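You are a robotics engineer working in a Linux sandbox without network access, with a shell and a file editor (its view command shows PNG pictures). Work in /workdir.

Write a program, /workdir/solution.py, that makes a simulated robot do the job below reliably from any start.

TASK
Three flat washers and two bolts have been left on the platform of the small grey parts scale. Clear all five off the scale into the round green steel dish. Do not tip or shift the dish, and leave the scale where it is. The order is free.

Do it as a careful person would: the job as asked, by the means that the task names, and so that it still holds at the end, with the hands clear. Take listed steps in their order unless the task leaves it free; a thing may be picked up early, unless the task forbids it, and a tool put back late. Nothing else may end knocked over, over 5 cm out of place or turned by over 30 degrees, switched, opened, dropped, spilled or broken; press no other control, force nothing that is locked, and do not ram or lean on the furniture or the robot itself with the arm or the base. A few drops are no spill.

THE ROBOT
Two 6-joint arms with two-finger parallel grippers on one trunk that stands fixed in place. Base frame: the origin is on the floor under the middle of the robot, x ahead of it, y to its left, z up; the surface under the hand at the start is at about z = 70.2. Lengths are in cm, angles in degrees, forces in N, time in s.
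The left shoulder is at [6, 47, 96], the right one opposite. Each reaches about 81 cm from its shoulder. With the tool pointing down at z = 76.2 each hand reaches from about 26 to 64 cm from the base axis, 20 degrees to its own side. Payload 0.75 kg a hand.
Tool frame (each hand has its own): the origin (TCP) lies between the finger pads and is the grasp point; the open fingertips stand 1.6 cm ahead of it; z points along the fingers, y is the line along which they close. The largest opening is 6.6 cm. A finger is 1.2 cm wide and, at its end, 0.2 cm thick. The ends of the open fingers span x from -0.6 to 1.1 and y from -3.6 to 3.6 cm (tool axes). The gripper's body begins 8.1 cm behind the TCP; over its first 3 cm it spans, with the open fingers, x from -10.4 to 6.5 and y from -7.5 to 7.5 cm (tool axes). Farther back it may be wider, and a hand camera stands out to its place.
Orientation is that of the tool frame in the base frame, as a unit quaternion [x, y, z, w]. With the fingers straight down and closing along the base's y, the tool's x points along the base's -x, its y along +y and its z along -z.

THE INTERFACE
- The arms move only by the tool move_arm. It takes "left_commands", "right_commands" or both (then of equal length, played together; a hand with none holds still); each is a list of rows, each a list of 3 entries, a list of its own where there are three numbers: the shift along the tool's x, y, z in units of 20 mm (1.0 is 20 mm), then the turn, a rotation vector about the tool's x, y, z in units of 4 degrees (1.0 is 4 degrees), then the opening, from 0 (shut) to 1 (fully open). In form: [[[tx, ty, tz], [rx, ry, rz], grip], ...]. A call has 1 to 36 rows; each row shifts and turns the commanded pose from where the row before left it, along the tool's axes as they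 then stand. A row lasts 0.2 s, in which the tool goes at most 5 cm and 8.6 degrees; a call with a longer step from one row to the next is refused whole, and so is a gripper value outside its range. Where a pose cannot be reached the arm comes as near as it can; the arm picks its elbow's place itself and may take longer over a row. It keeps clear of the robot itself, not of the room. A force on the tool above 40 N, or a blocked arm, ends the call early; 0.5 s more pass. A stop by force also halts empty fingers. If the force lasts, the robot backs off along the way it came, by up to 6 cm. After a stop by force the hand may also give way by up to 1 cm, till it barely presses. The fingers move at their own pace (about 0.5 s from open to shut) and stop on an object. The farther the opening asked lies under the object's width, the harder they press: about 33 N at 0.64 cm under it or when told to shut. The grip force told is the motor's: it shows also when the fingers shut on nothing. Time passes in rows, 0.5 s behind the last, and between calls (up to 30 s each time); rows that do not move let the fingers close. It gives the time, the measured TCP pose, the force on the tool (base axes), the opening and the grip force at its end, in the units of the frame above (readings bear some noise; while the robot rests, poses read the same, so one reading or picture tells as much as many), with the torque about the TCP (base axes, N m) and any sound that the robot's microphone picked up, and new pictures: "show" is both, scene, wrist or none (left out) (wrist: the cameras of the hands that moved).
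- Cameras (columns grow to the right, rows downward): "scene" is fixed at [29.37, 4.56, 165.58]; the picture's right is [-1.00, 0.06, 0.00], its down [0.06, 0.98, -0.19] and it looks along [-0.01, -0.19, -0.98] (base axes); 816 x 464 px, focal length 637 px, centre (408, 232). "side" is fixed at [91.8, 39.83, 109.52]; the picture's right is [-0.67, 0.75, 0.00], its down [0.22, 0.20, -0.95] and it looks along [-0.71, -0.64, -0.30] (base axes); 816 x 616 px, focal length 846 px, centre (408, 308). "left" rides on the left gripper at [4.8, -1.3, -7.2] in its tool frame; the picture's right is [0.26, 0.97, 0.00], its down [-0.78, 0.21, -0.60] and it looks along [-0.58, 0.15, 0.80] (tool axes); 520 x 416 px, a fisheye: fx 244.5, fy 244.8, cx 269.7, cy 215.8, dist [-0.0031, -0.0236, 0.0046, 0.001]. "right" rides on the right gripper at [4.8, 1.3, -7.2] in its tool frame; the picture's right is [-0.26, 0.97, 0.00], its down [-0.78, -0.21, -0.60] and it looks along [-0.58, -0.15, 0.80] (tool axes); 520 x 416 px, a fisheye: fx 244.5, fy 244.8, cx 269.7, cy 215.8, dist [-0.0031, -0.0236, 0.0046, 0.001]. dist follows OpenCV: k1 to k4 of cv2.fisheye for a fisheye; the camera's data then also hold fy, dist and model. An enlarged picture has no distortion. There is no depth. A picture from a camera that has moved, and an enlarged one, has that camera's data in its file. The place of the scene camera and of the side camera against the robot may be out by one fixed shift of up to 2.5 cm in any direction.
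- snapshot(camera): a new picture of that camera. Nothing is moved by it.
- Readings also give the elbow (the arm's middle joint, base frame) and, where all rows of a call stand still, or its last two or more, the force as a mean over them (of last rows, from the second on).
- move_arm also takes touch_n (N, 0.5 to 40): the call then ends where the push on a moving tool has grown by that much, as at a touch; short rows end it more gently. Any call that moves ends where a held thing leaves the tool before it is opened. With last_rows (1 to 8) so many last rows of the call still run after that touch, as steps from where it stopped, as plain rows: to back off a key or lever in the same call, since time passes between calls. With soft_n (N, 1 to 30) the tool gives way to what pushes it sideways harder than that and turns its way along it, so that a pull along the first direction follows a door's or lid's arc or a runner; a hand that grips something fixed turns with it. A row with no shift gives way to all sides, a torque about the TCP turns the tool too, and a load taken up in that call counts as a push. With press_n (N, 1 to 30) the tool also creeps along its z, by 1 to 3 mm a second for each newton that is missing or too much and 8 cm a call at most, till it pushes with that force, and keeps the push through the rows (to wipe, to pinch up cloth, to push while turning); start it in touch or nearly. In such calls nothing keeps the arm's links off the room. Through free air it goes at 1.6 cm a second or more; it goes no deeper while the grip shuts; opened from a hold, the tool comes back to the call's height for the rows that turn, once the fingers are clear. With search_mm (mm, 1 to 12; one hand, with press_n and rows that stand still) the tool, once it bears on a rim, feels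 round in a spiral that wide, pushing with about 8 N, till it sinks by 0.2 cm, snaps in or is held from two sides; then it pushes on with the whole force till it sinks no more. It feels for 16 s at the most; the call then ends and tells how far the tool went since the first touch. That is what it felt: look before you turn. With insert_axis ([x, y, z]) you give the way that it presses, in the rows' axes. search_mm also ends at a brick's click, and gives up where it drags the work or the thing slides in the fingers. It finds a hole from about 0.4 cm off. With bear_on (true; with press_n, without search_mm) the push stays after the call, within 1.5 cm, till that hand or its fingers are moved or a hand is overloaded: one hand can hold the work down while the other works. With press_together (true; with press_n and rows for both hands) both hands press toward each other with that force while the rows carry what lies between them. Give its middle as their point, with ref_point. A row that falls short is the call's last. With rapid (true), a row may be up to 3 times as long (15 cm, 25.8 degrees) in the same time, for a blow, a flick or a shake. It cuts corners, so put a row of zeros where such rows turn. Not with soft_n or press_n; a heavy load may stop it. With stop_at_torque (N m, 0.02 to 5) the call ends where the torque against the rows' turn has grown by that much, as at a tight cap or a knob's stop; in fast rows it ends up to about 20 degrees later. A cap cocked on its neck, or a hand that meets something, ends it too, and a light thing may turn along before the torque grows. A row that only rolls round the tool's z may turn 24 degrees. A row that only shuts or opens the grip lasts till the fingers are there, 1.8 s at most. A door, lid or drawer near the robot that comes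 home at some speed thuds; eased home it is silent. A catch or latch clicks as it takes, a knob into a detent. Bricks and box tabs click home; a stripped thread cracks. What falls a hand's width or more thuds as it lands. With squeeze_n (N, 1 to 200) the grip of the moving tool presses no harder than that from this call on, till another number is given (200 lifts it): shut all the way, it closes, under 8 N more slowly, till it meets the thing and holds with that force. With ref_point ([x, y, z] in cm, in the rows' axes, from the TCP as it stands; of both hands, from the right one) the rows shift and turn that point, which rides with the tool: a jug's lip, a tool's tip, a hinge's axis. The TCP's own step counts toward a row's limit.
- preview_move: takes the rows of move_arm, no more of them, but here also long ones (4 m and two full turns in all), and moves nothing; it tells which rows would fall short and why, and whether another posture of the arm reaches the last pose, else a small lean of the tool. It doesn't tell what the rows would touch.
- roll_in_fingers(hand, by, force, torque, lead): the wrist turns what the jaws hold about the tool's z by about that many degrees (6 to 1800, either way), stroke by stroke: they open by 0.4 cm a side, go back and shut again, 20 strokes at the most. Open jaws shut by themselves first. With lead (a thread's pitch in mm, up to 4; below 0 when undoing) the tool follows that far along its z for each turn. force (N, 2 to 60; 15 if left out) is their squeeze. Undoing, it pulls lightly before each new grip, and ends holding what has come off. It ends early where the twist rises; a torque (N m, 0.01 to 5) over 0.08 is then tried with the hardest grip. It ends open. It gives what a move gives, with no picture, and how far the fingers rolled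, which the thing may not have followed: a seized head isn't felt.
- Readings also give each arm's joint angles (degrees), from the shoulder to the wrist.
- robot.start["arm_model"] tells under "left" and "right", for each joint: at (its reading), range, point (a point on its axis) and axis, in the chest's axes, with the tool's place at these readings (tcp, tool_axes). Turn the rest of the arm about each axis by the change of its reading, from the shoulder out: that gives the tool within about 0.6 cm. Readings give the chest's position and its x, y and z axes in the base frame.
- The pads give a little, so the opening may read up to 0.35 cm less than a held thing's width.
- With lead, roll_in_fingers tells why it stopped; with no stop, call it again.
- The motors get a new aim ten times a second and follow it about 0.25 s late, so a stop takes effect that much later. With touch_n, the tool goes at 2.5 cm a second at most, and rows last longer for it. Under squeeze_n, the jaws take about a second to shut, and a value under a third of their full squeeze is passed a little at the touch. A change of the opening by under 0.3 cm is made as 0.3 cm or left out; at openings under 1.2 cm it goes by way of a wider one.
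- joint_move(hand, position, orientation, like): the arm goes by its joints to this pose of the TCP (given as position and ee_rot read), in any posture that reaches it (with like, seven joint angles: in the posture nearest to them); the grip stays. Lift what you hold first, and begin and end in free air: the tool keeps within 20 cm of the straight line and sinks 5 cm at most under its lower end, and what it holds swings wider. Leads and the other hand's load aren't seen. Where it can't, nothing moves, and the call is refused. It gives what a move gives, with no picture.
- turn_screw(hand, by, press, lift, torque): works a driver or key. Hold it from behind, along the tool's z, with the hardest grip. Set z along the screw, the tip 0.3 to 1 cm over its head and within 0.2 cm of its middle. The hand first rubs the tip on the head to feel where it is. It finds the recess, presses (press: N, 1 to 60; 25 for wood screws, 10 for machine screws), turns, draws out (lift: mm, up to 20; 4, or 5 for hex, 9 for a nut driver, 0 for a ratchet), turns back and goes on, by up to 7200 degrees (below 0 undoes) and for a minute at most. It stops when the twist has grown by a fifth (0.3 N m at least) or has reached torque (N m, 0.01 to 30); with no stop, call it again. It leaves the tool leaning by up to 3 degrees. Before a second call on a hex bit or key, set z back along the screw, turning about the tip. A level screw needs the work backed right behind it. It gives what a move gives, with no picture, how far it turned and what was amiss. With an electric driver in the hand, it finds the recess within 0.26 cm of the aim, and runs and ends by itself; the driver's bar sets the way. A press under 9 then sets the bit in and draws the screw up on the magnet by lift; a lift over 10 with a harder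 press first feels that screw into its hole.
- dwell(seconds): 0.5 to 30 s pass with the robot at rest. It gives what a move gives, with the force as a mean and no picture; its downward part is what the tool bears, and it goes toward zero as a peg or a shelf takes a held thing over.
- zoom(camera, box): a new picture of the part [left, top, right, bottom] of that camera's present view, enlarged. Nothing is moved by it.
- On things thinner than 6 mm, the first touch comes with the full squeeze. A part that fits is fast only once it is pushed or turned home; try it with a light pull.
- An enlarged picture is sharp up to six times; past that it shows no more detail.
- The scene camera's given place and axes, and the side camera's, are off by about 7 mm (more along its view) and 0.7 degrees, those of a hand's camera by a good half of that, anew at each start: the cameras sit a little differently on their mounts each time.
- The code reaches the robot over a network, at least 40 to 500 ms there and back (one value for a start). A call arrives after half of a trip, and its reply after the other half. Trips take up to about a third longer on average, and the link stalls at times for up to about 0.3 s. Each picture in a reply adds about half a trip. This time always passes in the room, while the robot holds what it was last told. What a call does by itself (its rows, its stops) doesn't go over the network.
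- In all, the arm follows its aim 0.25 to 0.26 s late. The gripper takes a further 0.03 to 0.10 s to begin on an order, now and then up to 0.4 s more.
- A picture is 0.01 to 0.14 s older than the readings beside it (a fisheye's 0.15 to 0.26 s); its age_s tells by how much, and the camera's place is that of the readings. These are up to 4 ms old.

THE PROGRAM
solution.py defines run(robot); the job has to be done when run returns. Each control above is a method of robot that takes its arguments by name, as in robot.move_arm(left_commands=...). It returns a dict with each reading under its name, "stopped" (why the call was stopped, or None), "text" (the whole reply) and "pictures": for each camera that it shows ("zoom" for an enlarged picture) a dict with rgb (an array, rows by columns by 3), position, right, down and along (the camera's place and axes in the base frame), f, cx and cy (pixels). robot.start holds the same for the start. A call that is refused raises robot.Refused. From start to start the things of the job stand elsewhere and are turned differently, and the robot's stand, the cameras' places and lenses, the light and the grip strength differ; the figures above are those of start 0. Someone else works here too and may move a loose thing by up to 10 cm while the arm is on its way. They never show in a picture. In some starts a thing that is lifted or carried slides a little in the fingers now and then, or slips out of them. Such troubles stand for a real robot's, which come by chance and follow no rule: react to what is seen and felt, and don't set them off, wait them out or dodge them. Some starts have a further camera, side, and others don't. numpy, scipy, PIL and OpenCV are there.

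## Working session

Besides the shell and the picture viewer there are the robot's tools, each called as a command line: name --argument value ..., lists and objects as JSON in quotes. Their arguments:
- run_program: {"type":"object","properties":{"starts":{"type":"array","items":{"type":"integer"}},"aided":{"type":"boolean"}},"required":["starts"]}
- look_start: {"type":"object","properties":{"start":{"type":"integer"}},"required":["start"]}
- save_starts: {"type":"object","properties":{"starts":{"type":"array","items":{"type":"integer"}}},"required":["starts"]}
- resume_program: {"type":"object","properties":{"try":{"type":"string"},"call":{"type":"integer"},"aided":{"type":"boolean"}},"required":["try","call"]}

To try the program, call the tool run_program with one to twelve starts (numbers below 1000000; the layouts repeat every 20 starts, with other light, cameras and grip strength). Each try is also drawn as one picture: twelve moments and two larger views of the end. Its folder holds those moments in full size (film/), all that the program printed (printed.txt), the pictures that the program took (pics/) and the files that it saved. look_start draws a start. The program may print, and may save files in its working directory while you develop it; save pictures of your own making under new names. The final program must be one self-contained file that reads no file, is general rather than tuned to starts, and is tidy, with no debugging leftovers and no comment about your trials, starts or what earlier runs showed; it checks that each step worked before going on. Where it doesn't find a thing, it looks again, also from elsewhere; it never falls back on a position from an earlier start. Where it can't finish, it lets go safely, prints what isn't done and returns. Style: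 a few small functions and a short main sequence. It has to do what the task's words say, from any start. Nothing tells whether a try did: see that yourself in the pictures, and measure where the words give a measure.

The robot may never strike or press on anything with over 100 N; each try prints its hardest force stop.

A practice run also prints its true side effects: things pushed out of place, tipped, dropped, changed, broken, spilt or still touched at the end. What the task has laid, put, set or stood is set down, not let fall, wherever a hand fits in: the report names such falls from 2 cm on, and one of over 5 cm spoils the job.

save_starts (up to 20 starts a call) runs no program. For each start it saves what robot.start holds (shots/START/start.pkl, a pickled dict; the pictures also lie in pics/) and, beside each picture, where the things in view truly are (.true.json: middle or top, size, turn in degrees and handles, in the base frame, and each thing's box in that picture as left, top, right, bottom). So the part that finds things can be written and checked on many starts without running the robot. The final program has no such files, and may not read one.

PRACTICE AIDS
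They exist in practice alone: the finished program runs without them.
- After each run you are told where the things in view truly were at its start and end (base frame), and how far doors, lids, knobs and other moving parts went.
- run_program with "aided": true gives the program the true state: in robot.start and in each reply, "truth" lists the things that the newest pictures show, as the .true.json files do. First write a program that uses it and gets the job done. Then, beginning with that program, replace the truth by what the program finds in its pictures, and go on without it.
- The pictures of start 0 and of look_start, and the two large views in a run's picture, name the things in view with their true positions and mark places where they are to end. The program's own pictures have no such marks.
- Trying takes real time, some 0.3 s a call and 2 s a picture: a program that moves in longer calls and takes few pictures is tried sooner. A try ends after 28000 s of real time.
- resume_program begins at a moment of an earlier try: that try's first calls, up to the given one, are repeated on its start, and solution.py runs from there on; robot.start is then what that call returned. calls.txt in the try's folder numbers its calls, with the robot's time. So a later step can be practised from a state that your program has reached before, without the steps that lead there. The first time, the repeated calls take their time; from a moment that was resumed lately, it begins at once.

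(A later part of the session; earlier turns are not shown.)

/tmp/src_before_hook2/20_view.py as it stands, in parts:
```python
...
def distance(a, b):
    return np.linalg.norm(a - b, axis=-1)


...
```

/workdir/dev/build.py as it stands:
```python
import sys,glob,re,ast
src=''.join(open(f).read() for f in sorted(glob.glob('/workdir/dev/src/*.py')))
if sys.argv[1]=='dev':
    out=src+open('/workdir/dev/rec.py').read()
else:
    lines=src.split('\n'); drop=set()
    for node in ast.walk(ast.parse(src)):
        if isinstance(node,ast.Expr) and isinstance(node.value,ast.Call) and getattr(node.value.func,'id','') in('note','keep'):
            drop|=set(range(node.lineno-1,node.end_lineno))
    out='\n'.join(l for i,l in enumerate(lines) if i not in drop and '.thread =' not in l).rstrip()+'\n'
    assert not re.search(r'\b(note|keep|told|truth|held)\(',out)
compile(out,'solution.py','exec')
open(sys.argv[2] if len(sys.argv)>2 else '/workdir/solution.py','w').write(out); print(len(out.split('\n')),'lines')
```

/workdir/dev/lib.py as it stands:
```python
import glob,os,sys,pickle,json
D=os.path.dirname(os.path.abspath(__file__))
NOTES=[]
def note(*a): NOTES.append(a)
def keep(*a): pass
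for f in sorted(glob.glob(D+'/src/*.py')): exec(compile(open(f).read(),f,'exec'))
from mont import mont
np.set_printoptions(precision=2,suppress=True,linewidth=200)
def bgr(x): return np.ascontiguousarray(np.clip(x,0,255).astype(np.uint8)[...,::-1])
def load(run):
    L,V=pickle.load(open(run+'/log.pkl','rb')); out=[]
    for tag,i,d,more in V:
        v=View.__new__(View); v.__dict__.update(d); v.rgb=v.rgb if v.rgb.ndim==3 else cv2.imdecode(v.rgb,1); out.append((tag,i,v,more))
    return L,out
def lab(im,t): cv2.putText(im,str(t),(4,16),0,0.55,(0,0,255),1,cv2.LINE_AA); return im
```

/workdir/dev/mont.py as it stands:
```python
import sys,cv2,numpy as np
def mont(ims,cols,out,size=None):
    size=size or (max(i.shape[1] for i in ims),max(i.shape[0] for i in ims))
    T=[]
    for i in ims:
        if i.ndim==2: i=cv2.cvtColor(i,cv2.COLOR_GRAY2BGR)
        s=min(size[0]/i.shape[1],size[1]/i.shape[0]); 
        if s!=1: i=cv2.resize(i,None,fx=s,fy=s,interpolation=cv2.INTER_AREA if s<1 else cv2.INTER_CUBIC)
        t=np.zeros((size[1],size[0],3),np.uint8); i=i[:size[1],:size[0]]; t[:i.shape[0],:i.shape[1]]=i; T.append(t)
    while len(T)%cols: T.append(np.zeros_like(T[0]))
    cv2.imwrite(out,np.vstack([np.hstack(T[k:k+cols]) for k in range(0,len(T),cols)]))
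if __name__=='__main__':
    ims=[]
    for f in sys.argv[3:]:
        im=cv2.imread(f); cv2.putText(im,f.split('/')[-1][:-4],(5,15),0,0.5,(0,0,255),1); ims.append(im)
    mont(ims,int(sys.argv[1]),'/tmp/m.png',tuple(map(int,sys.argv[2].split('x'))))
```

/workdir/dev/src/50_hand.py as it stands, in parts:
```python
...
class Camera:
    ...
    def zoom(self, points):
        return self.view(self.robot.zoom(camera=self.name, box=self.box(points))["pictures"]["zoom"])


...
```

```bash
cd /workdir/dev; python3 - <<'EOF'
from lib import *
L,V=pickle.load(open('../runs/041_start6001/log.pkl','rb')); last=None
for i,(n,k,o,t) in enumerate(L):
    for x in o.get('truth',[]) or []:
        if x['name']=='washer dish':
            c=np.array(x['centre'])
            if last is None or distance(c,last)>0.03: print(i,c); last=c
EOF
grep -n "RELEASE\|====\|STOPPED" ../runs/041_start6001/notes.txt | cut -c1-110; grep "RELEASE\|====\|STOPPED" ../runs/041_start6008/notes.txt | cut -c1-210; python3 - <<'EOF'
import glob,cv2,sys
sys.path.insert(0,'/workdir/dev')
from mont import mont
ims=[]
for r in ('040_start6001','040_start6008'):
    fs=sorted(glob.glob(f'/workdir/runs/{r}/pics/*zoom.png')); out=[]
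    for f in fs:
        im=cv2.imread(f); b,g,rr=[im[...,k].astype(int) for k in range(3)]
        if ((g>rr+12)&(g>b+12)).mean()>0.3: cv2.putText(im,r[-4:]+' '+f[-12:-9],(10,40),0,1.4,(0,0,255),3); out.append(im)
    ims+= (out+[out[0]*0]*6)[:5] if r.endswith('1') else out[:10]
mont(ims,5,'/tmp/v.png',(300,260))
EOF
```

```text
0 [25.5  8.3 72. ]
158 [25.5  8.2 72. ]
9:[9] ==== GRASP w[ 49.31 -13.27] s0.79
66:[50] RELEASE [-0.01 -0.03 -0.2 ] 
79:[61] ==== GRASP w[ 45.42 -10.18] s0.70
136:[104] RELEASE [-0.07 -0.02 -0.11] 
149:[115] ==== GRASP w[41.53 -7.06] s0.74
203:[156] RELEASE [-0.08 -0.26 -0.36] 
216:[167] ==== GRASP b[46.9 -1.8]52 s0.81
268:[207] RELEASE [0.09 0.16 0.06] 
281:[218] ==== GRASP b[53.09 -6.8 ]52 s0.71
334:[256] RELEASE [0.01 0.14 0.17] 
[9] ==== GRASP w[ 50.03 -10.41] s0.89
[51] RELEASE [ 0.03 -0.21 -0.24] 
[62] ==== GRASP w[ 58.77 -15.24] s0.88
[104] RELEASE [ 0.1  -0.08 -0.11] 
[115] ==== GRASP w[ 54.42 -12.79] s0.88
[157] RELEASE [ 0.15  0.01 -0.12] 
[168] ==== GRASP b[61.74 -8.28]64 s0.72
[212] RELEASE [ 0.1   0.01 -0.07] 
[223] ==== GRASP b[54.73 -4.37]64 s0.67
[263] RELEASE [0.03 0.11 0.04] Traceback (most recent call last):
  File "<stdin>", line 10, in <module>
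IndexError: list index out of range
```

View /tmp/v.png

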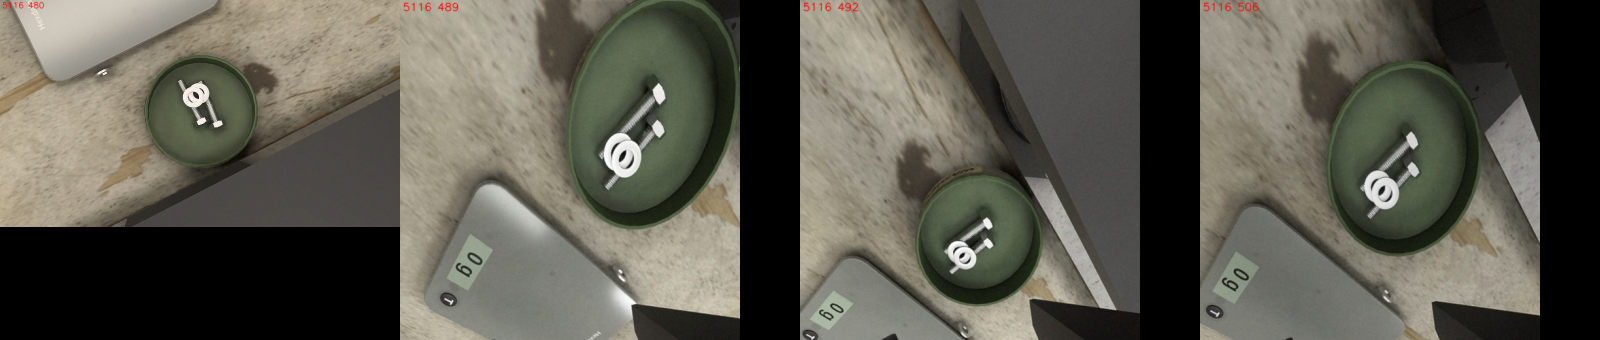

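```bash
cd /workdir/dev; sed -n '/^\[1\(3[6-9]\|4[0-9]\)\] plan/p' ../runs/041_start6001/notes.txt; sed -n '/^\[150\]/,/^\[161\]/p' ../runs/041_start6001/notes.txt | grep -v "locate\|preview" | cut -c1-150; python3 - <<'EOF'
import glob,cv2,sys
sys.path.insert(0,'/workdir/dev')
from mont import mont
ims=[]
for r,ids in (('040_start6001',None),('040_start6008',None)):
    calls=[l.split() for l in open(f'/workdir/runs/{r}/calls.txt')]
    fs=sorted(glob.glob(f'/workdir/runs/{r}/pics/*zoom.png')); out=[]
    for f in fs:
        im=cv2.imread(f); b,g,rr=[im[...,k].astype(int) for k in range(3)]
        if ((g>rr+4)&(g>b+4)).mean()>0.25 and ((g>rr+4)&(g>b+4))[im.shape[0]//2-90:im.shape[0]//2+90,im.shape[1]//2-90:im.shape[1]//2+90].mean()>0.25: cv2.putText(im,r[-4:]+' '+f[-12:-9],(10,40),0,1.4,(0,0,255),3); out.append(im)
    print(r,len(out)); ims+=out[:6] if r.endswith('1') else out[:12]
mont(ims,6,'/tmp/v2.png',(260,230))
EOF
```

```text
[142] plan right [23.2   8.2  71.62] [11. -8.  8.] 14.10 near 18.98
[150] play r tip [26.25  5.53 75.12] lag [ 0.49 -0.42  0.1 ] w 2.28 Fz 4.20
[150]    low point 74.93 
[151] play r tip [23.65  7.78 75.03] lag [ 0.45 -0.42  0.02] w 2.28 Fz 3.50
[151]    low point 74.84 
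[152] found itself right [-0.14 -0.53  0.39] [ 0.04  2.77 -1.4 ]
[153] spot_dish 0.57 [25.   8.2]
[154] play r tip [23.79  8.08 73.12] lag [ 0.59 -0.12  0.5 ] w 2.28 Fz 5.20
[155] play r tip [23.12  7.94 71.28] lag [ 0.51 -0.38  0.16] w 2.28 Fz 5.20
[156] play r tip [23.12  7.94 71.26] lag [ 0.5  -0.38 -0.16] w 2.28 Fz 1.90
[156] RELEASE [-0.08 -0.26 -0.36] 
[157] play r tip [23.03  7.89 70.99] lag [ 0.42 -0.43 -0.43] w 3.08 Fz 1.60
[158] play r tip [23.15  7.08 80.34] lag [ 0.12 -0.81 -2.46] w 3.08 Fz -8.50
[159] play r tip [23.17  7.14 80.48] lag [ 0.13 -0.75 -2.32] w 6.58 Fz -7.20
[160] spot_dish 0.77 [25.  8.]
[161] seen by right w[23.1   7.85] s0.90 | w[26.25  8.05] s0.76
040_start6001 5
040_start6008 8
```

View /tmp/v2.png

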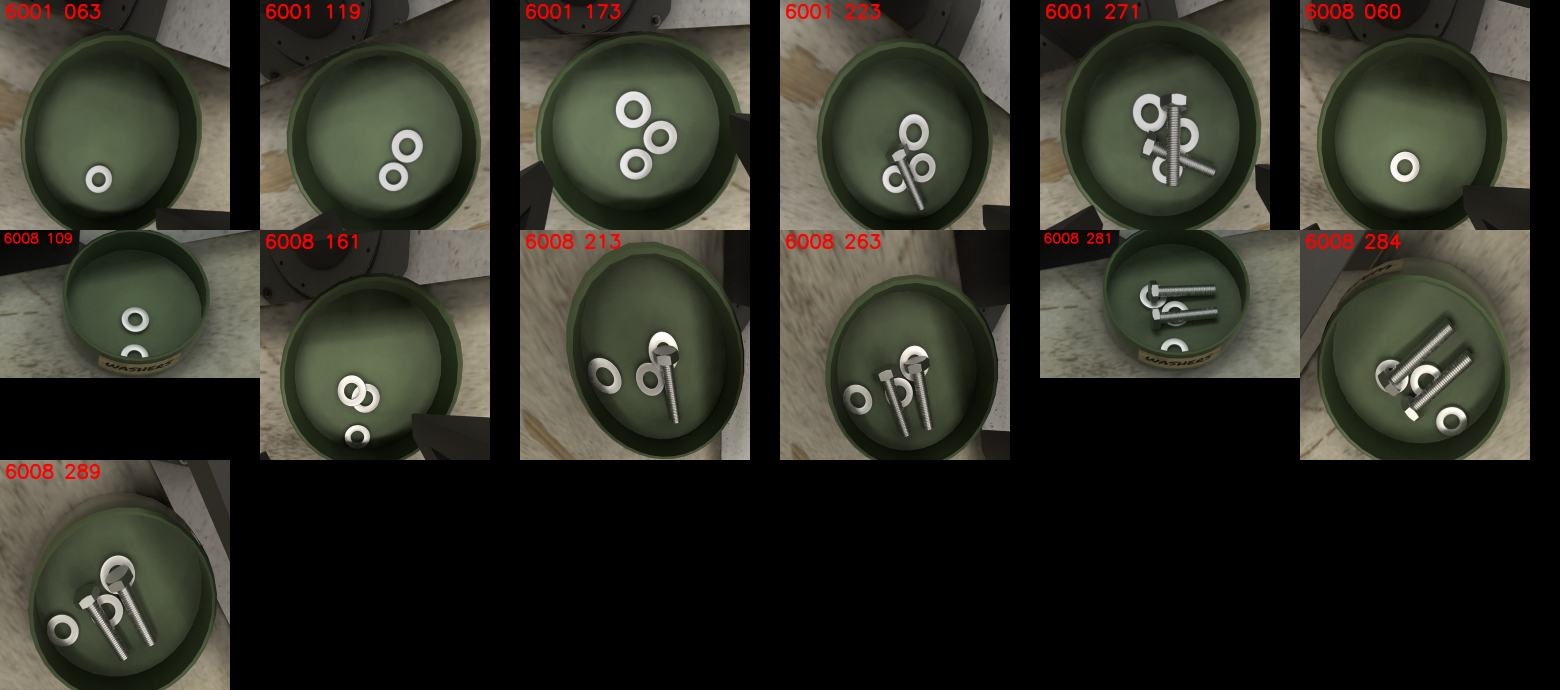

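```bash
cd /workdir/dev && python3 build.py final && cmp /workdir/solution.py /tmp/final_v2.py && wc -l /workdir/solution.py
```

```text
1077 lines
1076 /workdir/solution.py
```

```bash
sed -n 1,420p /workdir/solution.py
```

```text
"""Clear three washers and two bolts off the parts scale into the green dish.

The scene camera's picture of the bench serves as a map. Hand pictures are matched against its grain, which
tells where a hand truly is. Lengths are in cm, angles in degrees, places in the frame of that map.
"""
import copy
from collections import Counter
from dataclasses import dataclass

import cv2
import numpy as np
from scipy import ndimage, optimize
from scipy.spatial.transform import Rotation

BENCH_Z = 70.2
SCALE_Z, SCALE_HALF, SCALE_CORNER = BENCH_Z + 1.8, np.array([8.4, 10.9]), 2.0
BUTTON = np.array([5.5, -8.6])                    # the tare button, in the scale's own axes
DISH_RADIUS, DISH_FLOOR_Z, DISH_RIM_Z = 6.2, BENCH_Z + 0.4, BENCH_Z + 3.6
UP = np.array([0.0, 0.0, 1.0])


# ---------------------------------------------------------------- pictures

def unit(angle):
    return np.stack([np.cos(np.radians(angle)), np.sin(np.radians(angle))], -1)


def turned(xy, angle):
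    return np.asarray(xy) @ np.array([unit(angle), unit(angle + 90)])


def distance(a, b):
    return np.linalg.norm(a - b, axis=-1)


def angle_between(a, b, period=360):
    return np.abs((a - b + period / 2) % period - period / 2)


def at_height(xy, z):
    xy = np.asarray(xy, float)
    return np.concatenate([xy, np.broadcast_to(z, xy.shape[:-1])[..., None]], -1)


def ring(xy, radius):
    return xy + radius * unit(np.arange(0, 360, 30))


def blur(image, sigma):
    return cv2.GaussianBlur(np.asarray(image, np.float32), (0, 0), sigma)


def correlate(image, kernel):
    return cv2.filter2D(np.asarray(image, np.float32), -1, kernel.astype(np.float32), borderType=cv2.BORDER_CONSTANT)


class Grid:
    """A square of cells on a level plane, res to the cm; rows run along x, columns along y."""

    def __init__(self, centre, half, res):
        steps = np.arange(-round(half * res), round(half * res) + 1) / res
        self.res = res
        self.xy = np.stack(np.meshgrid(centre[0] + steps, centre[1] + steps, indexing="ij"), -1)

    def peak(self, score):
        return self.xy.reshape(-1, 2)[score.argmax()], float(score.max())


class View:
    """A picture with its camera, pinhole or fisheye."""

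    def __init__(self, picture):
        self.rgb = picture["rgb"]
        self.position = np.array(picture["position"], float)
        self.rot = Rotation.from_matrix(np.array([picture["right"], picture["down"], picture["along"]]).T)
        self.focal = np.array([picture["f"], picture.get("fy", picture["f"])])
        self.centre = np.array([picture["cx"], picture["cy"]]) - 0.5
        self.size = np.array(self.rgb.shape[1::-1])
        self.dist = picture.get("dist")

    def placed(self, position, rot):
        view = copy.copy(self)
        view.position, view.rot = position, rot
        return view

    def stretch(self, angle):
        return 1 + sum(k * np.minimum(angle, 1.4) ** (2 * i + 2) for i, k in enumerate(self.dist))

    def project(self, points):
        local = (points - self.position) @ self.rot.as_matrix()
        side, depth = local[..., :2], local[..., 2:]
        if self.dist is None:
            return side / np.maximum(depth, 1e-3) * self.focal + self.centre
        radius = np.linalg.norm(side, axis=-1, keepdims=True) + 1e-9
        angle = np.arctan2(radius, depth)
        return side / radius * angle * self.stretch(angle) * self.focal + self.centre

    def hit(self, pixels, z):
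        """Where the rays of these pixels meet the level plane at height z."""
        side = (pixels - self.centre) / self.focal
        depth = np.ones_like(side[..., :1])
        if self.dist is not None:
            angle = radius = np.linalg.norm(side, axis=-1, keepdims=True) + 1e-9
            for _ in range(8):
                angle = radius / self.stretch(angle)
            side, depth = side / radius * np.sin(angle), np.cos(angle)
        ray = np.concatenate([side, depth], -1) @ self.rot.as_matrix().T
        return self.position[:2] + ray[..., :2] * (z - self.position[2]) / ray[..., 2:]

    def sample(self, xy, z):
        """The colours at an array of places on the level plane at height z; black outside the picture."""
        pixels = self.project(at_height(xy, z)).astype(np.float32)
        return cv2.remap(self.rgb, pixels, None, cv2.INTER_LINEAR).astype(np.float32)

    def box(self, points):
        """The part of the picture that holds these points."""
        pixels = self.project(points)
        low = np.clip(pixels.min(0), 0, self.size - 40)
        high = np.clip(pixels.max(0), low + 40, self.size)
        return [int(v) for v in (*low, *high)]


def lit(rgb):
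    """Which cells show something other than the black robot or the void outside the picture."""
    grey = rgb.mean(-1)
    return grey > 0.42 * np.percentile(grey[grey > 0], 90) if grey.any() else grey > 0


# ---------------------------------------------------------------- the scale and the dish

def plate_distance(local):
    """Signed distance from the edge of the scale's platform, for places in the scale's own axes."""
    over = np.abs(local) - SCALE_HALF + SCALE_CORNER
    return np.linalg.norm(np.maximum(over, 0), axis=-1) + np.minimum(over.max(-1), 0) - SCALE_CORNER


@dataclass
class Scale:
    xy: np.ndarray
    yaw: float

    def distance(self, xy):
        return plate_distance(turned(xy - self.xy, -self.yaw))

    def button(self):
        return self.xy + turned(BUTTON, self.yaw)


def spot_scale(view):
    """The scale, roughly: a plate of its size that is greyer than the bench around it."""
    grid, patch = Grid((45, 0), 45, 2), Grid((0, 0), 16, 2)
    rgb = view.sample(grid.xy, SCALE_Z)
    seen = lit(rgb)
    cool = np.log((rgb[..., 2] + 8) / (rgb[..., 0] + 8))
    cool = np.clip((cool - np.median(cool[seen])) / 0.05 - 1, -1, 1) * seen
    found = []
    for yaw in range(0, 180, 4):
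        beyond = plate_distance(turned(patch.xy, -yaw))
        inside, around = beyond < 0, (beyond > 0.3) & (beyond < 3)
        xy, score = grid.peak(correlate(cool, inside / inside.sum() - around / around.sum()))
        found.append((score, yaw, xy))
    score, yaw, xy = max(found, key=lambda item: item[0])
    return Scale(xy, yaw) if score > 0.7 else None


def fit_scale(view, scale):
    """The scale fitted to its edges, and how much larger it looks than it is."""
    sides = [(normal, along) for normal in (0, 90, 180, 270) for along in np.linspace(-1, 1, 25)]
    normals = unit(np.array([normal for normal, _ in sides]))
    rim = np.array([unit(n) * SCALE_HALF + along * unit(n + 90) * (SCALE_HALF - SCALE_CORNER) for n, along in sides])
    fit = np.array([*scale.xy, scale.yaw, 1.0])
    for reach, tolerance in ((1.2, 0.2), (0.5, 0.05)):
        offsets = np.arange(-reach, reach, 0.03)
        lines = fit[:2] + turned(rim[:, None] * fit[3] + normals[:, None] * offsets[:, None], fit[2])
        rgb = np.log(view.sample(lines, SCALE_Z - 0.1) + 8)
        step = np.linalg.norm(ndimage.gaussian_filter(rgb, (0.7, 2, 0), order=(0, 1, 0)), axis=-1)
        edge = lines[np.arange(len(lines)), step.argmax(1)]
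        fit = optimize.least_squares(lambda x: plate_distance(turned(edge - x[:2], -x[2]) / x[3]), fit,
                                     loss="cauchy", f_scale=tolerance, x_scale=[1, 1, 5, 0.1]).x
    ends = [Scale(fit[:2], fit[2]), Scale(fit[:2], fit[2] + 180)]
    disc = Grid((0, 0), 0.6, 10).xy
    return min(ends, key=lambda end: np.median(view.sample(end.button() + disc, SCALE_Z))), fit[3]


def match_dish(view):
    """The best place for a round patch that is green at the height of the bench and of the rim alike; its score."""
    grid = Grid((40, 0), 45, 5)
    green, other = True, False
    for z in (BENCH_Z, DISH_RIM_Z):
        rgb = view.sample(grid.xy, z)
        seen = lit(rgb)
        tint = blur(np.log(rgb + 8) @ [-0.75, 1, -0.25], 0.7)
        here = (tint > np.median(tint[seen]) + 0.1) & rgb.any(-1)
        green, other = green & here, other | (seen & ~here)
    radius = np.linalg.norm(Grid((0, 0), 8, 5).xy, axis=-1) - DISH_RADIUS
    template = -np.sign(radius) * (np.abs(radius) < 1.5)
    return grid.peak(correlate(1.0 * green - other, template / np.abs(template).sum()))


def spot_dish(view):
    """The middle of the dish, or None. From close by the camera's height matters, so that is fitted too."""
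    offsets = np.linspace(-1, 1, 5) if view.position[2] < DISH_RIM_Z + 15 else [0]
    matches = [match_dish(view.placed(view.position + offset * UP, view.rot)) for offset in offsets]
    xy, score = max(matches, key=lambda match: match[1])
    return xy if score > 0.3 else None


# ---------------------------------------------------------------- the map of the bench

def grain(view, grid):
    """The bench's fine pattern seen from straight above, and where it is in view."""
    fine = np.mean([view.sample(grid.xy + 0.35 / grid.res * unit(a), BENCH_Z) for a in (45, 135, 225, 315)], 0)
    shade = np.log(fine.mean(-1) + 8)
    return blur(shade, 0.15 * grid.res) - blur(shade, 0.8 * grid.res), lit(fine)


def summit(score):
    """The place of the highest score to a fraction of a cell, or None if it lies on the border."""
    row, col = np.unravel_index(score.argmax(), score.shape)
    if not (0 < row < len(score) - 1 and 0 < col < len(score) - 1):
        return None
    lines = np.array([score[row - 1:row + 2, col], score[row, col - 1:col + 2]])
    return np.array([row, col]) + lines @ [-1, 0, 1] / (lines @ [-2, 4, -2] + 1e-9)


class BenchMap:
    """The bench's grain as the scene camera saw it."""

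    PATCH = 12

    def __init__(self, view):
        self.grid = Grid((42, 0), 42, 6)
        self.grain, self.bare = grain(view, self.grid)

    def leave_out(self, scale, dish):
        self.bare &= scale.distance(self.grid.xy) > 1.2
        self.bare &= distance(self.grid.xy, dish) > DISH_RADIUS + 1.5

    def match(self, view, reach):
        """Patches of the bench: where this view puts them and where the map has them."""
        pattern, seen = grain(view, self.grid)
        steep = distance(self.grid.xy, view.position[:2]) < 2.4 * (view.position[2] - BENCH_Z)
        half, search = self.PATCH, round(reach * self.grid.res)
        usable = ndimage.minimum_filter(seen & steep & self.bare, 2 * half + 3)
        wide, pairs = half + search, []
        for row in range(wide, len(pattern) - wide, half):
            for col in np.arange(wide, len(pattern) - wide, half):
                if not usable[row, col]:
                    continue
                score = cv2.matchTemplate(self.grain[row - wide:row + wide + 1, col - wide:col + wide + 1],
                                          pattern[row - half:row + half + 1, col - half:col + half + 1],
                                          cv2.TM_CCOEFF_NORMED)
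                best = summit(score)
                if best is not None and score.max() > 0.45:
                    pairs.append(self.grid.xy[row, col] + [(0, 0), (best - search) / self.grid.res])
        return np.array(pairs).reshape(-1, 2, 2).swapaxes(0, 1)

    def locate(self, guess, doubt):
        """The view with its camera's true pose, or None; doubt is how far off the guess may be, in cm."""
        def moved(x):
            return guess.placed(guess.position + x[:3], Rotation.from_rotvec(x[3:], degrees=True) * guess.rot)

        fit, spread = np.zeros(6), doubt * np.array([0.5, 0.5, 0.5, 1, 1, 1])
        for reach in (1.5 * doubt + 1, 1.0, 0.6):
            apparent, true = self.match(moved(fit), reach)
            if len(true) < 20:
                return None
            pixels = moved(fit).project(at_height(apparent, BENCH_Z))
            fit[:2] += np.median(true - apparent, 0)
            fit = optimize.least_squares(
                lambda x: np.r_[(moved(x).hit(pixels, BENCH_Z) - true).ravel() * 7 / reach, x / spread],
                fit, loss="cauchy").x
        good = distance(moved(fit).hit(pixels, BENCH_Z), true) < 0.15
        return moved(fit) if good.sum() >= 20 and good.mean() > 0.6 else None


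# ---------------------------------------------------------------- washers and bolts

WASHER_RADII, WASHER_HEIGHT = (1.2, 0.65), 0.25
SHANK_RADIUS, SHANK_LENGTH, HEAD_RADIUS, HEAD_LENGTH, BOLT_AXIS_HEIGHT = 0.5, 5.0, 0.92, 0.75, 0.7
WASHER_LEAST, BOLT_LEAST = 0.42, 0.45             # the scores from which a match counts
STRAY_LEAST = 0.35                                # for a washer on the bench, which may be propped up


@dataclass(eq=False)
class Part:
    kind: str
    xy: np.ndarray                                # a washer's middle, or the middle of a bolt's shank
    z: float                                      # of what it lies on
    score: float
    yaw: float = 0.0                              # from a bolt's head to its point

    def discs(self):
        """The part as upright discs: middle, radius and height."""
        if self.kind == "washer":
            return [(self.xy, WASHER_RADII[0], WASHER_HEIGHT)]
        shank = [(self.xy + along * unit(self.yaw), SHANK_RADIUS, 1.3) for along in np.linspace(-2, 2, 6)]
        return shank + [(self.xy - 2.6 * unit(self.yaw), HEAD_RADIUS, 1.8)]

    def outline(self):
        return at_height(np.concatenate([ring(xy, radius)[::3] for xy, radius, _ in self.discs()]), self.z)


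def slope(shade, sigma):
    down, across = [ndimage.gaussian_filter(shade, sigma, order=order) for order in ((1, 0), (0, 1))]
    return down + 1j * across


def edge_field(shade, sigma, floor, strictness=1):
    """Which way sharp edges run, as complex numbers of doubled angle; all well over floor count alike.

    At a strictness of 3 single edges drop out too, and only fine ripples such as a thread are left.
    """
    fine = slope(shade, sigma)
    way = np.exp(1j * np.angle(fine))
    sharp = np.maximum(np.abs(fine) - strictness * np.abs((slope(shade, 3 * sigma) / way).real), 0)
    return way ** 2 * sharp ** 2 / (sharp ** 2 + floor ** 2)


def picture_edges(view, grid, z, sigma, floor, strictness=1):
    grey = view.sample(grid.xy, z).mean(-1)
    usable = ndimage.minimum_filter(grey > 0.25 * np.median(grey[grey > 0] if grey.any() else 1), grid.res // 3)
    return edge_field(np.log(grey + 8), sigma, floor, strictness) * usable


def agreement(field, template):
    """How well the edges around each cell follow the template's, from -1 to 1."""
    return (correlate(field.real, template.real) + correlate(field.imag, template.imag)) / np.abs(template).sum()


def peaks(score, least, apart):
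    return list(zip(*np.nonzero((score == ndimage.maximum_filter(score, 2 * apart + 1)) & (score > least))))


def beyond_platform(view, scale, points):
    """How far outside the platform's edge the rays to these points pass."""
    return scale.distance(view.hit(view.project(points), SCALE_Z))


def washers_in(view, centre, z, half, scale):
    """Matches of two circles; on the bench, the scale's platform may cover up to half of them."""
    grid, height = Grid(centre, half, 20), z + WASHER_HEIGHT
    outside = np.minimum(beyond_platform(view, scale, at_height(grid.xy, height)), scale.distance(grid.xy))
    bare = (outside > 0.2) | (z != BENCH_Z)
    field = picture_edges(view, grid, height, 1.0, 0.006) * bare
    patch = Grid((0, 0), 1.5, grid.res).xy @ [1, 1j]
    circles = [np.exp(2j * np.angle(patch) - ((np.abs(patch) - radius) / 0.05) ** 2) for radius in WASHER_RADII]
    score = np.minimum(*[agreement(field, circle) / np.maximum(1 - agreement(~bare, np.abs(circle)), 0.5)
                         for circle in circles])
    least = STRAY_LEAST if z == BENCH_Z else WASHER_LEAST
    return [Part("washer", grid.xy[cell], z, score[cell]) for cell in peaks(score, least, grid.res)]


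def bolt_edges(yaw, slant, res):
    """The edges of a lying bolt: flank, flank, head and point. Its picture shifts by slant per cm of height."""
    patch = Grid((0, 0), 5, res).xy
    ends = -SHANK_LENGTH / 2 + np.array([SHANK_LENGTH, 0, -HEAD_LENGTH])
    mask = np.zeros(patch.shape[:2], np.uint8)
    for radius, span in ((SHANK_RADIUS, ends[:2]), (HEAD_RADIUS, ends[1:])):
        points = np.array([turned((x, side), yaw) + up * slant for x in span for side, up in ring(0, radius)])
        cells = np.round((points[:, ::-1] * res + len(mask) // 2) * 16).astype(np.int32)
        cv2.fillConvexPoly(mask, cv2.convexHull(cells), 1, shift=4)
    along, across = np.moveaxis(turned(patch, -yaw), -1, 0)
    shank = np.abs(along - 0.3) < 2
    zones = [shank & (across > 0), shank & (across < 0), along < -1.7, along > 2.3]
    edges = edge_field(mask.astype(float), 1.0, 0.1) * np.array(zones)
    return edges / np.abs(edges).sum((1, 2), keepdims=True)


def thread_ripples(yaw, res):
    """Ripples across a bolt's shank, and none beside it."""
    along, across = np.abs(np.moveaxis(turned(Grid((0, 0), 3.5, res).xy, -yaw), -1, 0))
    shank = np.maximum(1 - (across / 0.3) ** 2, 0) * (along < SHANK_LENGTH / 2)
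    beside = (along < 3.2) & (across < 1.1) & ((across > SHANK_RADIUS) | (along > SHANK_LENGTH / 2))
    return np.exp(2j * np.radians(yaw)) * (shank / shank.sum() - beside / beside.sum())


def looks_brown(view, bolt):
    """Whether a match is warmer in colour than what lies beside it, as stains and gouges are and steel isn't."""
    patch = Grid((0, 0), 2.4, 5).xy
    warmth = np.log(view.sample(bolt.xy + turned(patch, bolt.yaw), bolt.z + BOLT_AXIS_HEIGHT) + 8) @ [1, 0, -1]
    across = np.abs(patch[..., 1])
    return np.median(warmth[across < 0.35]) > np.median(warmth[across > 1.1]) + 0.11


def bolts_in(view, centre, z, half, scale):
    grid, height = Grid(centre, half, 10), z + BOLT_AXIS_HEIGHT
    outline = picture_edges(view, Grid(centre, half, 20), height, 1.6, 0.004)[::2, ::2]
    outline *= np.abs(beyond_platform(view, scale, at_height(grid.xy, height)) - 0.1) > 0.4
    ripples = ndimage.gaussian_filter(picture_edges(view, Grid(centre, half, 40), height, 0.7, 0.01, 3), 2)[::4, ::4]
    slant = (centre - view.position[:2]) / (view.position[2] - height)
    yaws, weights = np.arange(0, 360, 4), np.array([0.25, 0.25, 0.35, 0.15])
    templates = [bolt_edges(yaw, slant, grid.res) for yaw in yaws]
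    threads = [agreement(ripples, thread_ripples(yaw, grid.res)) for yaw in yaws[yaws < 180]]
    scores = np.array([agreement(outline, np.tensordot(weights, edges, 1)) for edges in templates])
    scores += 2 * np.maximum(threads * 2, 0)
    padded, bolts = np.pad(outline, 5 * grid.res), []
    for row, col in peaks(scores.max(0), BOLT_LEAST, 12):
        best = scores[:, row, col].argmax()
        around = padded[row:row + 10 * grid.res + 1, col:col + 10 * grid.res + 1]
        left, right = (templates[best][:2] * around.conj()).real.sum((1, 2))
        score = scores[best, row, col] - 0.15 * abs(left - right)
        bolts.append(Part("bolt", grid.xy[row, col], z, score, yaws[best]))
    return [bolt for bolt in bolts if bolt.score > BOLT_LEAST and not looks_brown(view, bolt)]


# ---------------------------------------------------------------- the cameras and the hands

TIP = np.array([0.4, 0.0, 1.6])                   # between the ends of the fingers, in the tool's axes
WRIST = np.array([0.0, 0.0, -20.0])
TIP_HALF_WIDTH, FULL_OPENING, ARM_LENGTH = 0.5, 6.6, 60.6
CARRY_Z = DISH_RIM_Z + 1.1                        # of the lowest point of a carried part
HOVER_Z = SCALE_Z + 20


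def posture(heading, lean, roll=0.0):
    """The tool pointing down, its tip swung out by lean along heading and to the side by roll."""
    heading, lean, roll = np.broadcast_arrays(heading, lean, roll)
    return Rotation.from_euler("ZXY", np.stack([heading, roll, 180 - lean], -1), degrees=True)
```

```bash
sed -n 420,780p /workdir/solution.py
```

```text
def fingers(opening):
    """Points on the tapering fingers, from the tip, in the tool's axes."""
    return np.array([(across * (TIP_HALF_WIDTH + 0.35 * up), side * (opening / 2 + out * (0.2 + 0.38 * up)), -up)
                     for up in np.arange(0, 6.5, 0.7) for across in (-1, 0, 1) for side in (-1, 1) for out in (0, 1)])


def finger_corner(view, guess):
    """The inner near corner of a fingertip, in a view that is placed in the tool's axes; None if unclear."""
    grid, patch = Grid(guess, 1.8, 50), Grid((0, 0), 0.7, 50)
    back, out = -patch.xy[..., 0], patch.xy[..., 1] * np.sign(guess[1])
    finger = (out >= 0) & (back >= 0.38 * np.maximum(out - 0.15, 0))
    shade = np.log(view.sample(grid.xy, 0).mean(-1) + 8)
    score = cv2.matchTemplate(shade - blur(shade, 5), blur(finger, 5) - blur(finger, 1), cv2.TM_CCOEFF_NORMED)
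    best = summit(score)
    return None if best is None or score.max() < 0.55 else guess + (best - len(score) // 2) / grid.res


class Camera:
    """Takes pictures and gives them the pose that the camera is known to have."""

    def __init__(self, robot, name):
        self.robot, self.name = robot, name
        self.frame = View(robot.start["pictures"][name])

    def view(self, picture):
        view = View(picture)
        return view.placed(self.frame.position, view.rot)

    def box(self, points):
        return self.frame.box(points)

    def snapshot(self):
        return self.view(self.robot.snapshot(camera=self.name)["pictures"][self.name])

    def zoom(self, points):
        return self.view(self.robot.zoom(camera=self.name, box=self.box(points))["pictures"]["zoom"])


class Hand(Camera):
    """One arm. Its tip and rot are the true pose: the readings, corrected by what its camera saw last."""

    def __init__(self, robot, name):
        super().__init__(robot, name)
        self.shoulder = np.array(robot.start["chest position"]) + robot.start["arm_model"][name]["point"][1]
        self.shift, self.twist, self.doubt = np.zeros(3), Rotation.identity(), 4.5
        self.take(robot.start)
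        self.aim, self.opening, self.parked = (self.read_tip, self.read_rot), FULL_OPENING, False
        self.mount_rot = self.read_rot.inv() * self.frame.rot
        self.mount = self.read_rot.inv().apply(self.frame.position - self.read_tip)
        self.lens = self.mount                    # where the camera truly sits, from the tip

    def take(self, reply):
        self.read_rot = Rotation.from_quat(reply[f"{self.name}_ee_rot"])
        self.read_tip = np.array(reply[f"{self.name}_position"]) + self.read_rot.apply(TIP)
        self.width = reply[f"{self.name}_grip_width"]

    @property
    def tip(self):
        return self.read_tip + self.shift

    @property
    def rot(self):
        return self.twist * self.read_rot

    @property
    def loaded(self):
        return self.opening == 0 and self.width > 0.1

    def view(self, picture):
        view = View(picture)
        read_rot = view.rot * self.mount_rot.inv()
        tip = view.position - read_rot.apply(self.mount) + self.shift
        return view.placed(tip + (self.twist * read_rot).apply(self.lens), self.twist * view.rot)

    def box(self, points):
        return self.frame.placed(self.tip + self.rot.apply(self.lens), self.rot * self.mount_rot).box(points)

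    def find_itself(self, bench):
        """Match a picture against the map and, if that works, correct the pose by it."""
        def tip_of(view):
            return view.position - (view.rot * self.mount_rot.inv()).apply(self.lens)

        if self.lens is self.mount and self.opening > 2:
            self.find_fingertips()
        guess = self.snapshot()
        true = bench.locate(guess, self.doubt)
        if true is not None:
            self.shift = self.shift + tip_of(true) - tip_of(guess)
            self.twist = true.rot * guess.rot.inv() * self.twist
            self.doubt = 1.0

    def find_fingertips(self):
        """Measure where the camera sits against the fingertips' near corners, if both are seen."""
        corners = np.array([[TIP_HALF_WIDTH, side * self.width / 2] for side in (-1, 1)])
        around = at_height(np.concatenate([ring(corner, 2.0) for corner in corners]), 0)
        view = self.zoom(self.tip + self.rot.apply(around)).placed(self.mount, self.mount_rot)
        seen = [finger_corner(view, corner) for corner in corners]
        if seen[0] is not None and seen[1] is not None and abs(seen[1][0] - seen[0][0]) < 0.15:
            shrink = self.width / distance(*seen)
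            self.lens = at_height(corners.mean(0), 0) + shrink * (self.mount - at_height(np.mean(seen, 0), 0))

    def bearing(self, xy):
        way = xy - self.shoulder[:2]
        return np.degrees(np.arctan2(way[1], way[0]))

    def reaches(self, tip, rot):
        """Whether the arm gets there short of full stretch and of the shoulder's lower stop."""
        wrist = tip - self.shift + (self.twist.inv() * rot).apply(WRIST - TIP) - self.shoulder
        span = np.linalg.norm(wrist, axis=-1)
        upper_arm = np.degrees(np.arccos(np.minimum(span / ARM_LENGTH, 1)) + np.arcsin(wrist[..., 2] / span))
        return (span < ARM_LENGTH - 1.5) & (upper_arm > 12.5)

    def can_take(self, tip, rot):
        rows = self.rows(tip - self.shift, self.twist.inv() * rot, 1)
        return "fall short" not in self.robot.preview_move(**{f"{self.name}_commands": rows})["text"]

    def rows(self, tip, rot, count):
        """Rows that take the commanded pose straight to this one."""
        start, start_rot = self.aim
        turn = (start_rot.inv() * rot).as_rotvec(degrees=True)
        share = np.linspace(0, 1, count + 1)[:, None]
        rots = start_rot * Rotation.from_rotvec(share * turn, degrees=True)
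        steps = rots[:-1].inv().apply(np.diff(start + share * (tip - start) - rots.apply(TIP), axis=0))
        return [[(step / 2).tolist(), (turn / count / 4).tolist(), self.opening / FULL_OPENING] for step in steps]

    def stream(self, tip, rot, pace, rest):
        """Send the rows to a pose. Gives the last reply, and whether all rows ran in full."""
        turn = np.degrees((self.aim[1].inv() * rot).magnitude())
        rows = self.rows(tip, rot, int(max(distance(tip, self.aim[0]) / pace, turn / min(3 * pace, 7))) + 1)
        rows += [[[0, 0, 0], [0, 0, 0], self.opening / FULL_OPENING]] * rest
        for first in range(0, len(rows), 36):
            reply = self.robot.move_arm(**{f"{self.name}_commands": rows[first:first + 36]})
            self.take(reply)
            if reply["stopped"] or "out of reach" in reply["text"]:
                self.aim = self.read_tip, self.read_rot
                return reply, False
        self.aim = tip, rot
        return reply, True

    def play(self, tip, rot, pace=1.0, rest=1):
        """Command a pose as the readings have it, at pace cm a row. False if it stopped or fell short.

        The friction of a stretched arm can set off a force stop by itself, so a slower second go is allowed.
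        """
        self.parked = False
        reply, done = self.stream(tip, rot, pace, rest)
        if not done and "force" in (reply["stopped"] or ""):
            reply, done = self.stream(tip, rot, pace / 2, rest)
        return done

    def go(self, tip, rot, pace=3.0):
        """Head for a true pose; friction leaves the tool up to some 2 cm behind."""
        return self.play(tip - self.shift, self.twist.inv() * rot, pace)

    def nudge(self, tip, rot):
        """Move the command by as much as the tool still lies from a true pose."""
        turn = self.twist.inv() * rot * self.read_rot.inv()
        return self.play(self.aim[0] + tip - self.tip, turn * self.aim[1])

    def grip(self, opening):
        self.opening = opening
        return self.play(*self.aim, rest=5)

    def ease(self):
        """Take the downward push off the arm; its friction keeps it where it is."""
        return self.play(self.aim[0] + 0.3 * UP, self.aim[1])

    def touch_down(self, tip, rot):
        """Lower the fingertips the last centimetre to this pose. True if they met a surface there; else back off."""
        moving = self.tip[2] < tip[2] + 1.75 and self.nudge(tip, rot)
        while moving and self.tip[2] > tip[2] - 1:
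            height = self.tip[2]
            moving = self.play(self.aim[0] - 0.4 * UP, self.aim[1])
            if moving and height - self.tip[2] < 0.1 and self.tip[2] < tip[2] + 0.7:
                self.shift[2] += tip[2] - self.tip[2]
                return self.ease()
            moving = moving and self.aim[0][2] > self.read_tip[2] - 1.4
        self.rise()
        return False

    def lift(self, load):
        """Raise the load, given as points in the tool's axes, to the carrying height. True once it is there."""
        for _ in range(5):
            short = CARRY_Z - self.tip[2] - self.rot.apply(load)[:, 2].min()
            if short < 0.45:
                return True
            if not self.play(self.aim[0] + max(short, 0.8) * UP, self.aim[1]):
                break
        return False

    def carry(self, load, xy, rot):
        """Take the load over a place at the carrying height, in short legs that make up for the arm's sag."""
        if not self.lift(load):
            return False
        start, start_rot = self.tip[:2], self.rot
        turn = (start_rot.inv() * rot).as_rotvec(degrees=True)
        legs = int(max(distance(xy, start) / 3.5, np.linalg.norm(turn) / 12)) + 1
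        for leg in range(1, legs + 1):
            now = start_rot * Rotation.from_rotvec(min(1.3 * leg / legs, 1) * turn, degrees=True)
            sag = self.aim[0][2] - self.read_tip[2]
            if leg == 1 and sag > 1.5:
                sag -= 0.7                        # part of the lag from lifting goes as the arm sets off
            z = CARRY_Z + sag - now.apply(load)[:, 2].min()
            if not (self.go(at_height(start + leg / legs * (xy - start), z), now, 1.5) and self.lift(load)):
                return False
        return True

    def rise(self):
        """Go straight up, clear of the scale and the dish."""
        if self.tip[2] < DISH_RIM_Z + 5:
            self.go(at_height(self.tip[:2], DISH_RIM_Z + 9), self.rot, 2.0)

    def withdraw(self):
        """Go up and back towards the shoulder, clear of everything on the bench."""
        self.rise()
        if self.tip[2] < HOVER_Z - 3:
            self.go(at_height(self.tip[:2] - 8 * unit(self.bearing(self.tip[:2])), HOVER_Z + 2), self.rot)

    def park(self):
        """Get out of the scene camera's way."""
        if not self.parked:
            self.withdraw()
            self.opening = FULL_OPENING
            self.parked = self.go(self.shoulder + [25, 0, 3], posture(0, 0))


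# ---------------------------------------------------------------- the workplace

WANTED = {"washer": 3, "bolt": 2}
BENCH_MIDDLE = np.array([40.0, 0.0])


class Workplace:
    """The hands, and what has been seen of the bench so far."""

    def __init__(self, robot):
        self.scene, self.hands = Camera(robot, "scene"), [Hand(robot, "left"), Hand(robot, "right")]
        self.scale = self.dish = None
        self.in_dish, self.delivered, self.tries = [], Counter(), []
        self.park_hands()
        size = self.find_scale(self.scene)
        if size is not None:
            position = self.scene.frame.position
            position[2] = SCALE_Z + (position[2] - SCALE_Z) / size
        self.bench = BenchMap(self.scene.snapshot())

    def park_hands(self, but=None):
        for hand in self.hands:
            if hand is not but:
                hand.park()

    def nearest_hands(self, xy):
        return sorted(self.hands, key=lambda hand: distance(hand.shoulder[:2], xy))

    def hover(self, hand, xy, z):
        """Bring a hand high over a place, with its camera looking down on it."""
        self.park_hands(but=hand)
        hand.withdraw()
        rots = posture(hand.bearing(xy), np.arange(15, 46))
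        axes = rots.apply(UP)
        tips = at_height(xy, z) + axes * (HOVER_Z - z) / axes[:, 2:]
        least_lean = hand.reaches(tips, rots).argmax()
        hand.opening = 5.0
        hand.go(tips[least_lean], rots[least_lean])
        hand.find_itself(self.bench)

    def eyes(self, xy, z):
        """One camera after the other, each with a clear view of this place."""
        self.park_hands()
        yield self.scene
        for hand in self.nearest_hands(xy):
            self.hover(hand, xy, z)
            yield hand

    def find_scale(self, camera):
        """Note where the scale stands. Gives how much larger it looks than it is, or None if it isn't seen."""
        scale = spot_scale(camera.snapshot())
        if scale is not None:
            scale, size = fit_scale(camera.zoom(at_height(ring(scale.xy, 15), SCALE_Z)), scale)
            if abs(size - 1) < 0.08:
                self.scale = scale
                return size
        return None

    def find_dish(self, camera):
        dish = spot_dish(camera.snapshot())
        if dish is not None:
            self.dish = dish
        return dish is not None

    def find_scale_and_dish(self):
        found = (any(self.find_scale(camera) for camera in self.eyes(BENCH_MIDDLE, SCALE_Z))
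                 and any(self.find_dish(camera) for camera in self.eyes(BENCH_MIDDLE, BENCH_Z)))
        if found:
            self.bench.leave_out(self.scale, self.dish)
        return found

    def floor_at(self, xy):
        if distance(xy, self.dish) < DISH_RADIUS:
            return DISH_FLOOR_Z
        return SCALE_Z if self.scale.distance(xy) < -0.2 else BENCH_Z

    def parts_seen(self, camera, xy, z, half):
        """The parts that lie around a place, at its height."""
        view = camera.zoom(at_height(ring(xy, half), z))
        parts = washers_in(view, xy, z, half, self.scale) + bolts_in(view, xy, z, half, self.scale)
        return [part for part in parts if self.floor_at(part.xy) == z]

    def look_into_dish(self, camera):
        seen = self.parts_seen(camera, self.dish, DISH_FLOOR_Z, DISH_RADIUS + 1)
        self.in_dish += seen
        self.delivered |= Counter(part.kind for part in seen if part.score > 0.55)

    def missing(self):
        return Counter(WANTED) - self.delivered

    def search(self):
        """What one look after the other shows of parts outside the dish: on the scale, then on the bench."""
        for camera in self.eyes(self.scale.xy, SCALE_Z):
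            yield self.parts_seen(camera, self.scale.xy, SCALE_Z, 14)
            if camera is not self.scene and not self.missing():
                return
        for camera in self.eyes(self.dish, DISH_FLOOR_Z):
            self.look_into_dish(camera)
            if not self.missing():
                return
        spots = [(self.dish + self.scale.xy) / 2, self.dish, *ring(self.scale.xy, 13)[::2]]
        self.park_hands()
        for spot in spots:
            yield self.strays(self.scene, spot)
        for spot in spots:
            hand = self.nearest_hands(spot)[0]
            self.hover(hand, spot, BENCH_Z)
            yield self.strays(hand, spot)

    def strays(self, camera, xy):
        return [part for part in self.parts_seen(camera, xy, BENCH_Z, 13) if part.kind in self.missing()]

    def tries_at(self, part):
        return [plan for xy, plan in self.tries if distance(xy, part.xy) < 1.5]

    def clearance(self, points, floor, parts):
        """How far each set of points keeps from the dish, the scale, its button and these parts."""
        xy, z = points[..., :2], points[..., 2]
        things = [(distance(xy, self.dish) - DISH_RADIUS, DISH_RIM_Z), (self.scale.distance(xy), SCALE_Z),
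                  (distance(xy, self.scale.button()) - 1, SCALE_Z + 0.4)]
        things += [(distance(xy, middle) - radius, part.z + height)
                   for part in parts for middle, radius, height in part.discs()]
        gaps = [np.hypot(np.maximum(gap, 0), np.maximum(z - top, 0)) for gap, top in things if top > floor]
        return np.min(gaps, (0, -1))

    def dish_relief(self, xy):
        """The height of the dish and of what lies in it, with a sloping skirt around everything."""
        things = [(DISH_RADIUS - 0.55 - distance(xy, self.dish), DISH_RIM_Z + 0.3 - DISH_FLOOR_Z)]
        things += [(distance(xy, middle) - radius, height)
                   for part in self.in_dish for middle, radius, height in part.discs()]
        return DISH_FLOOR_Z + np.max([np.clip(1 - 2 * gap, 0, 1) * height for gap, height in things], 0)
```

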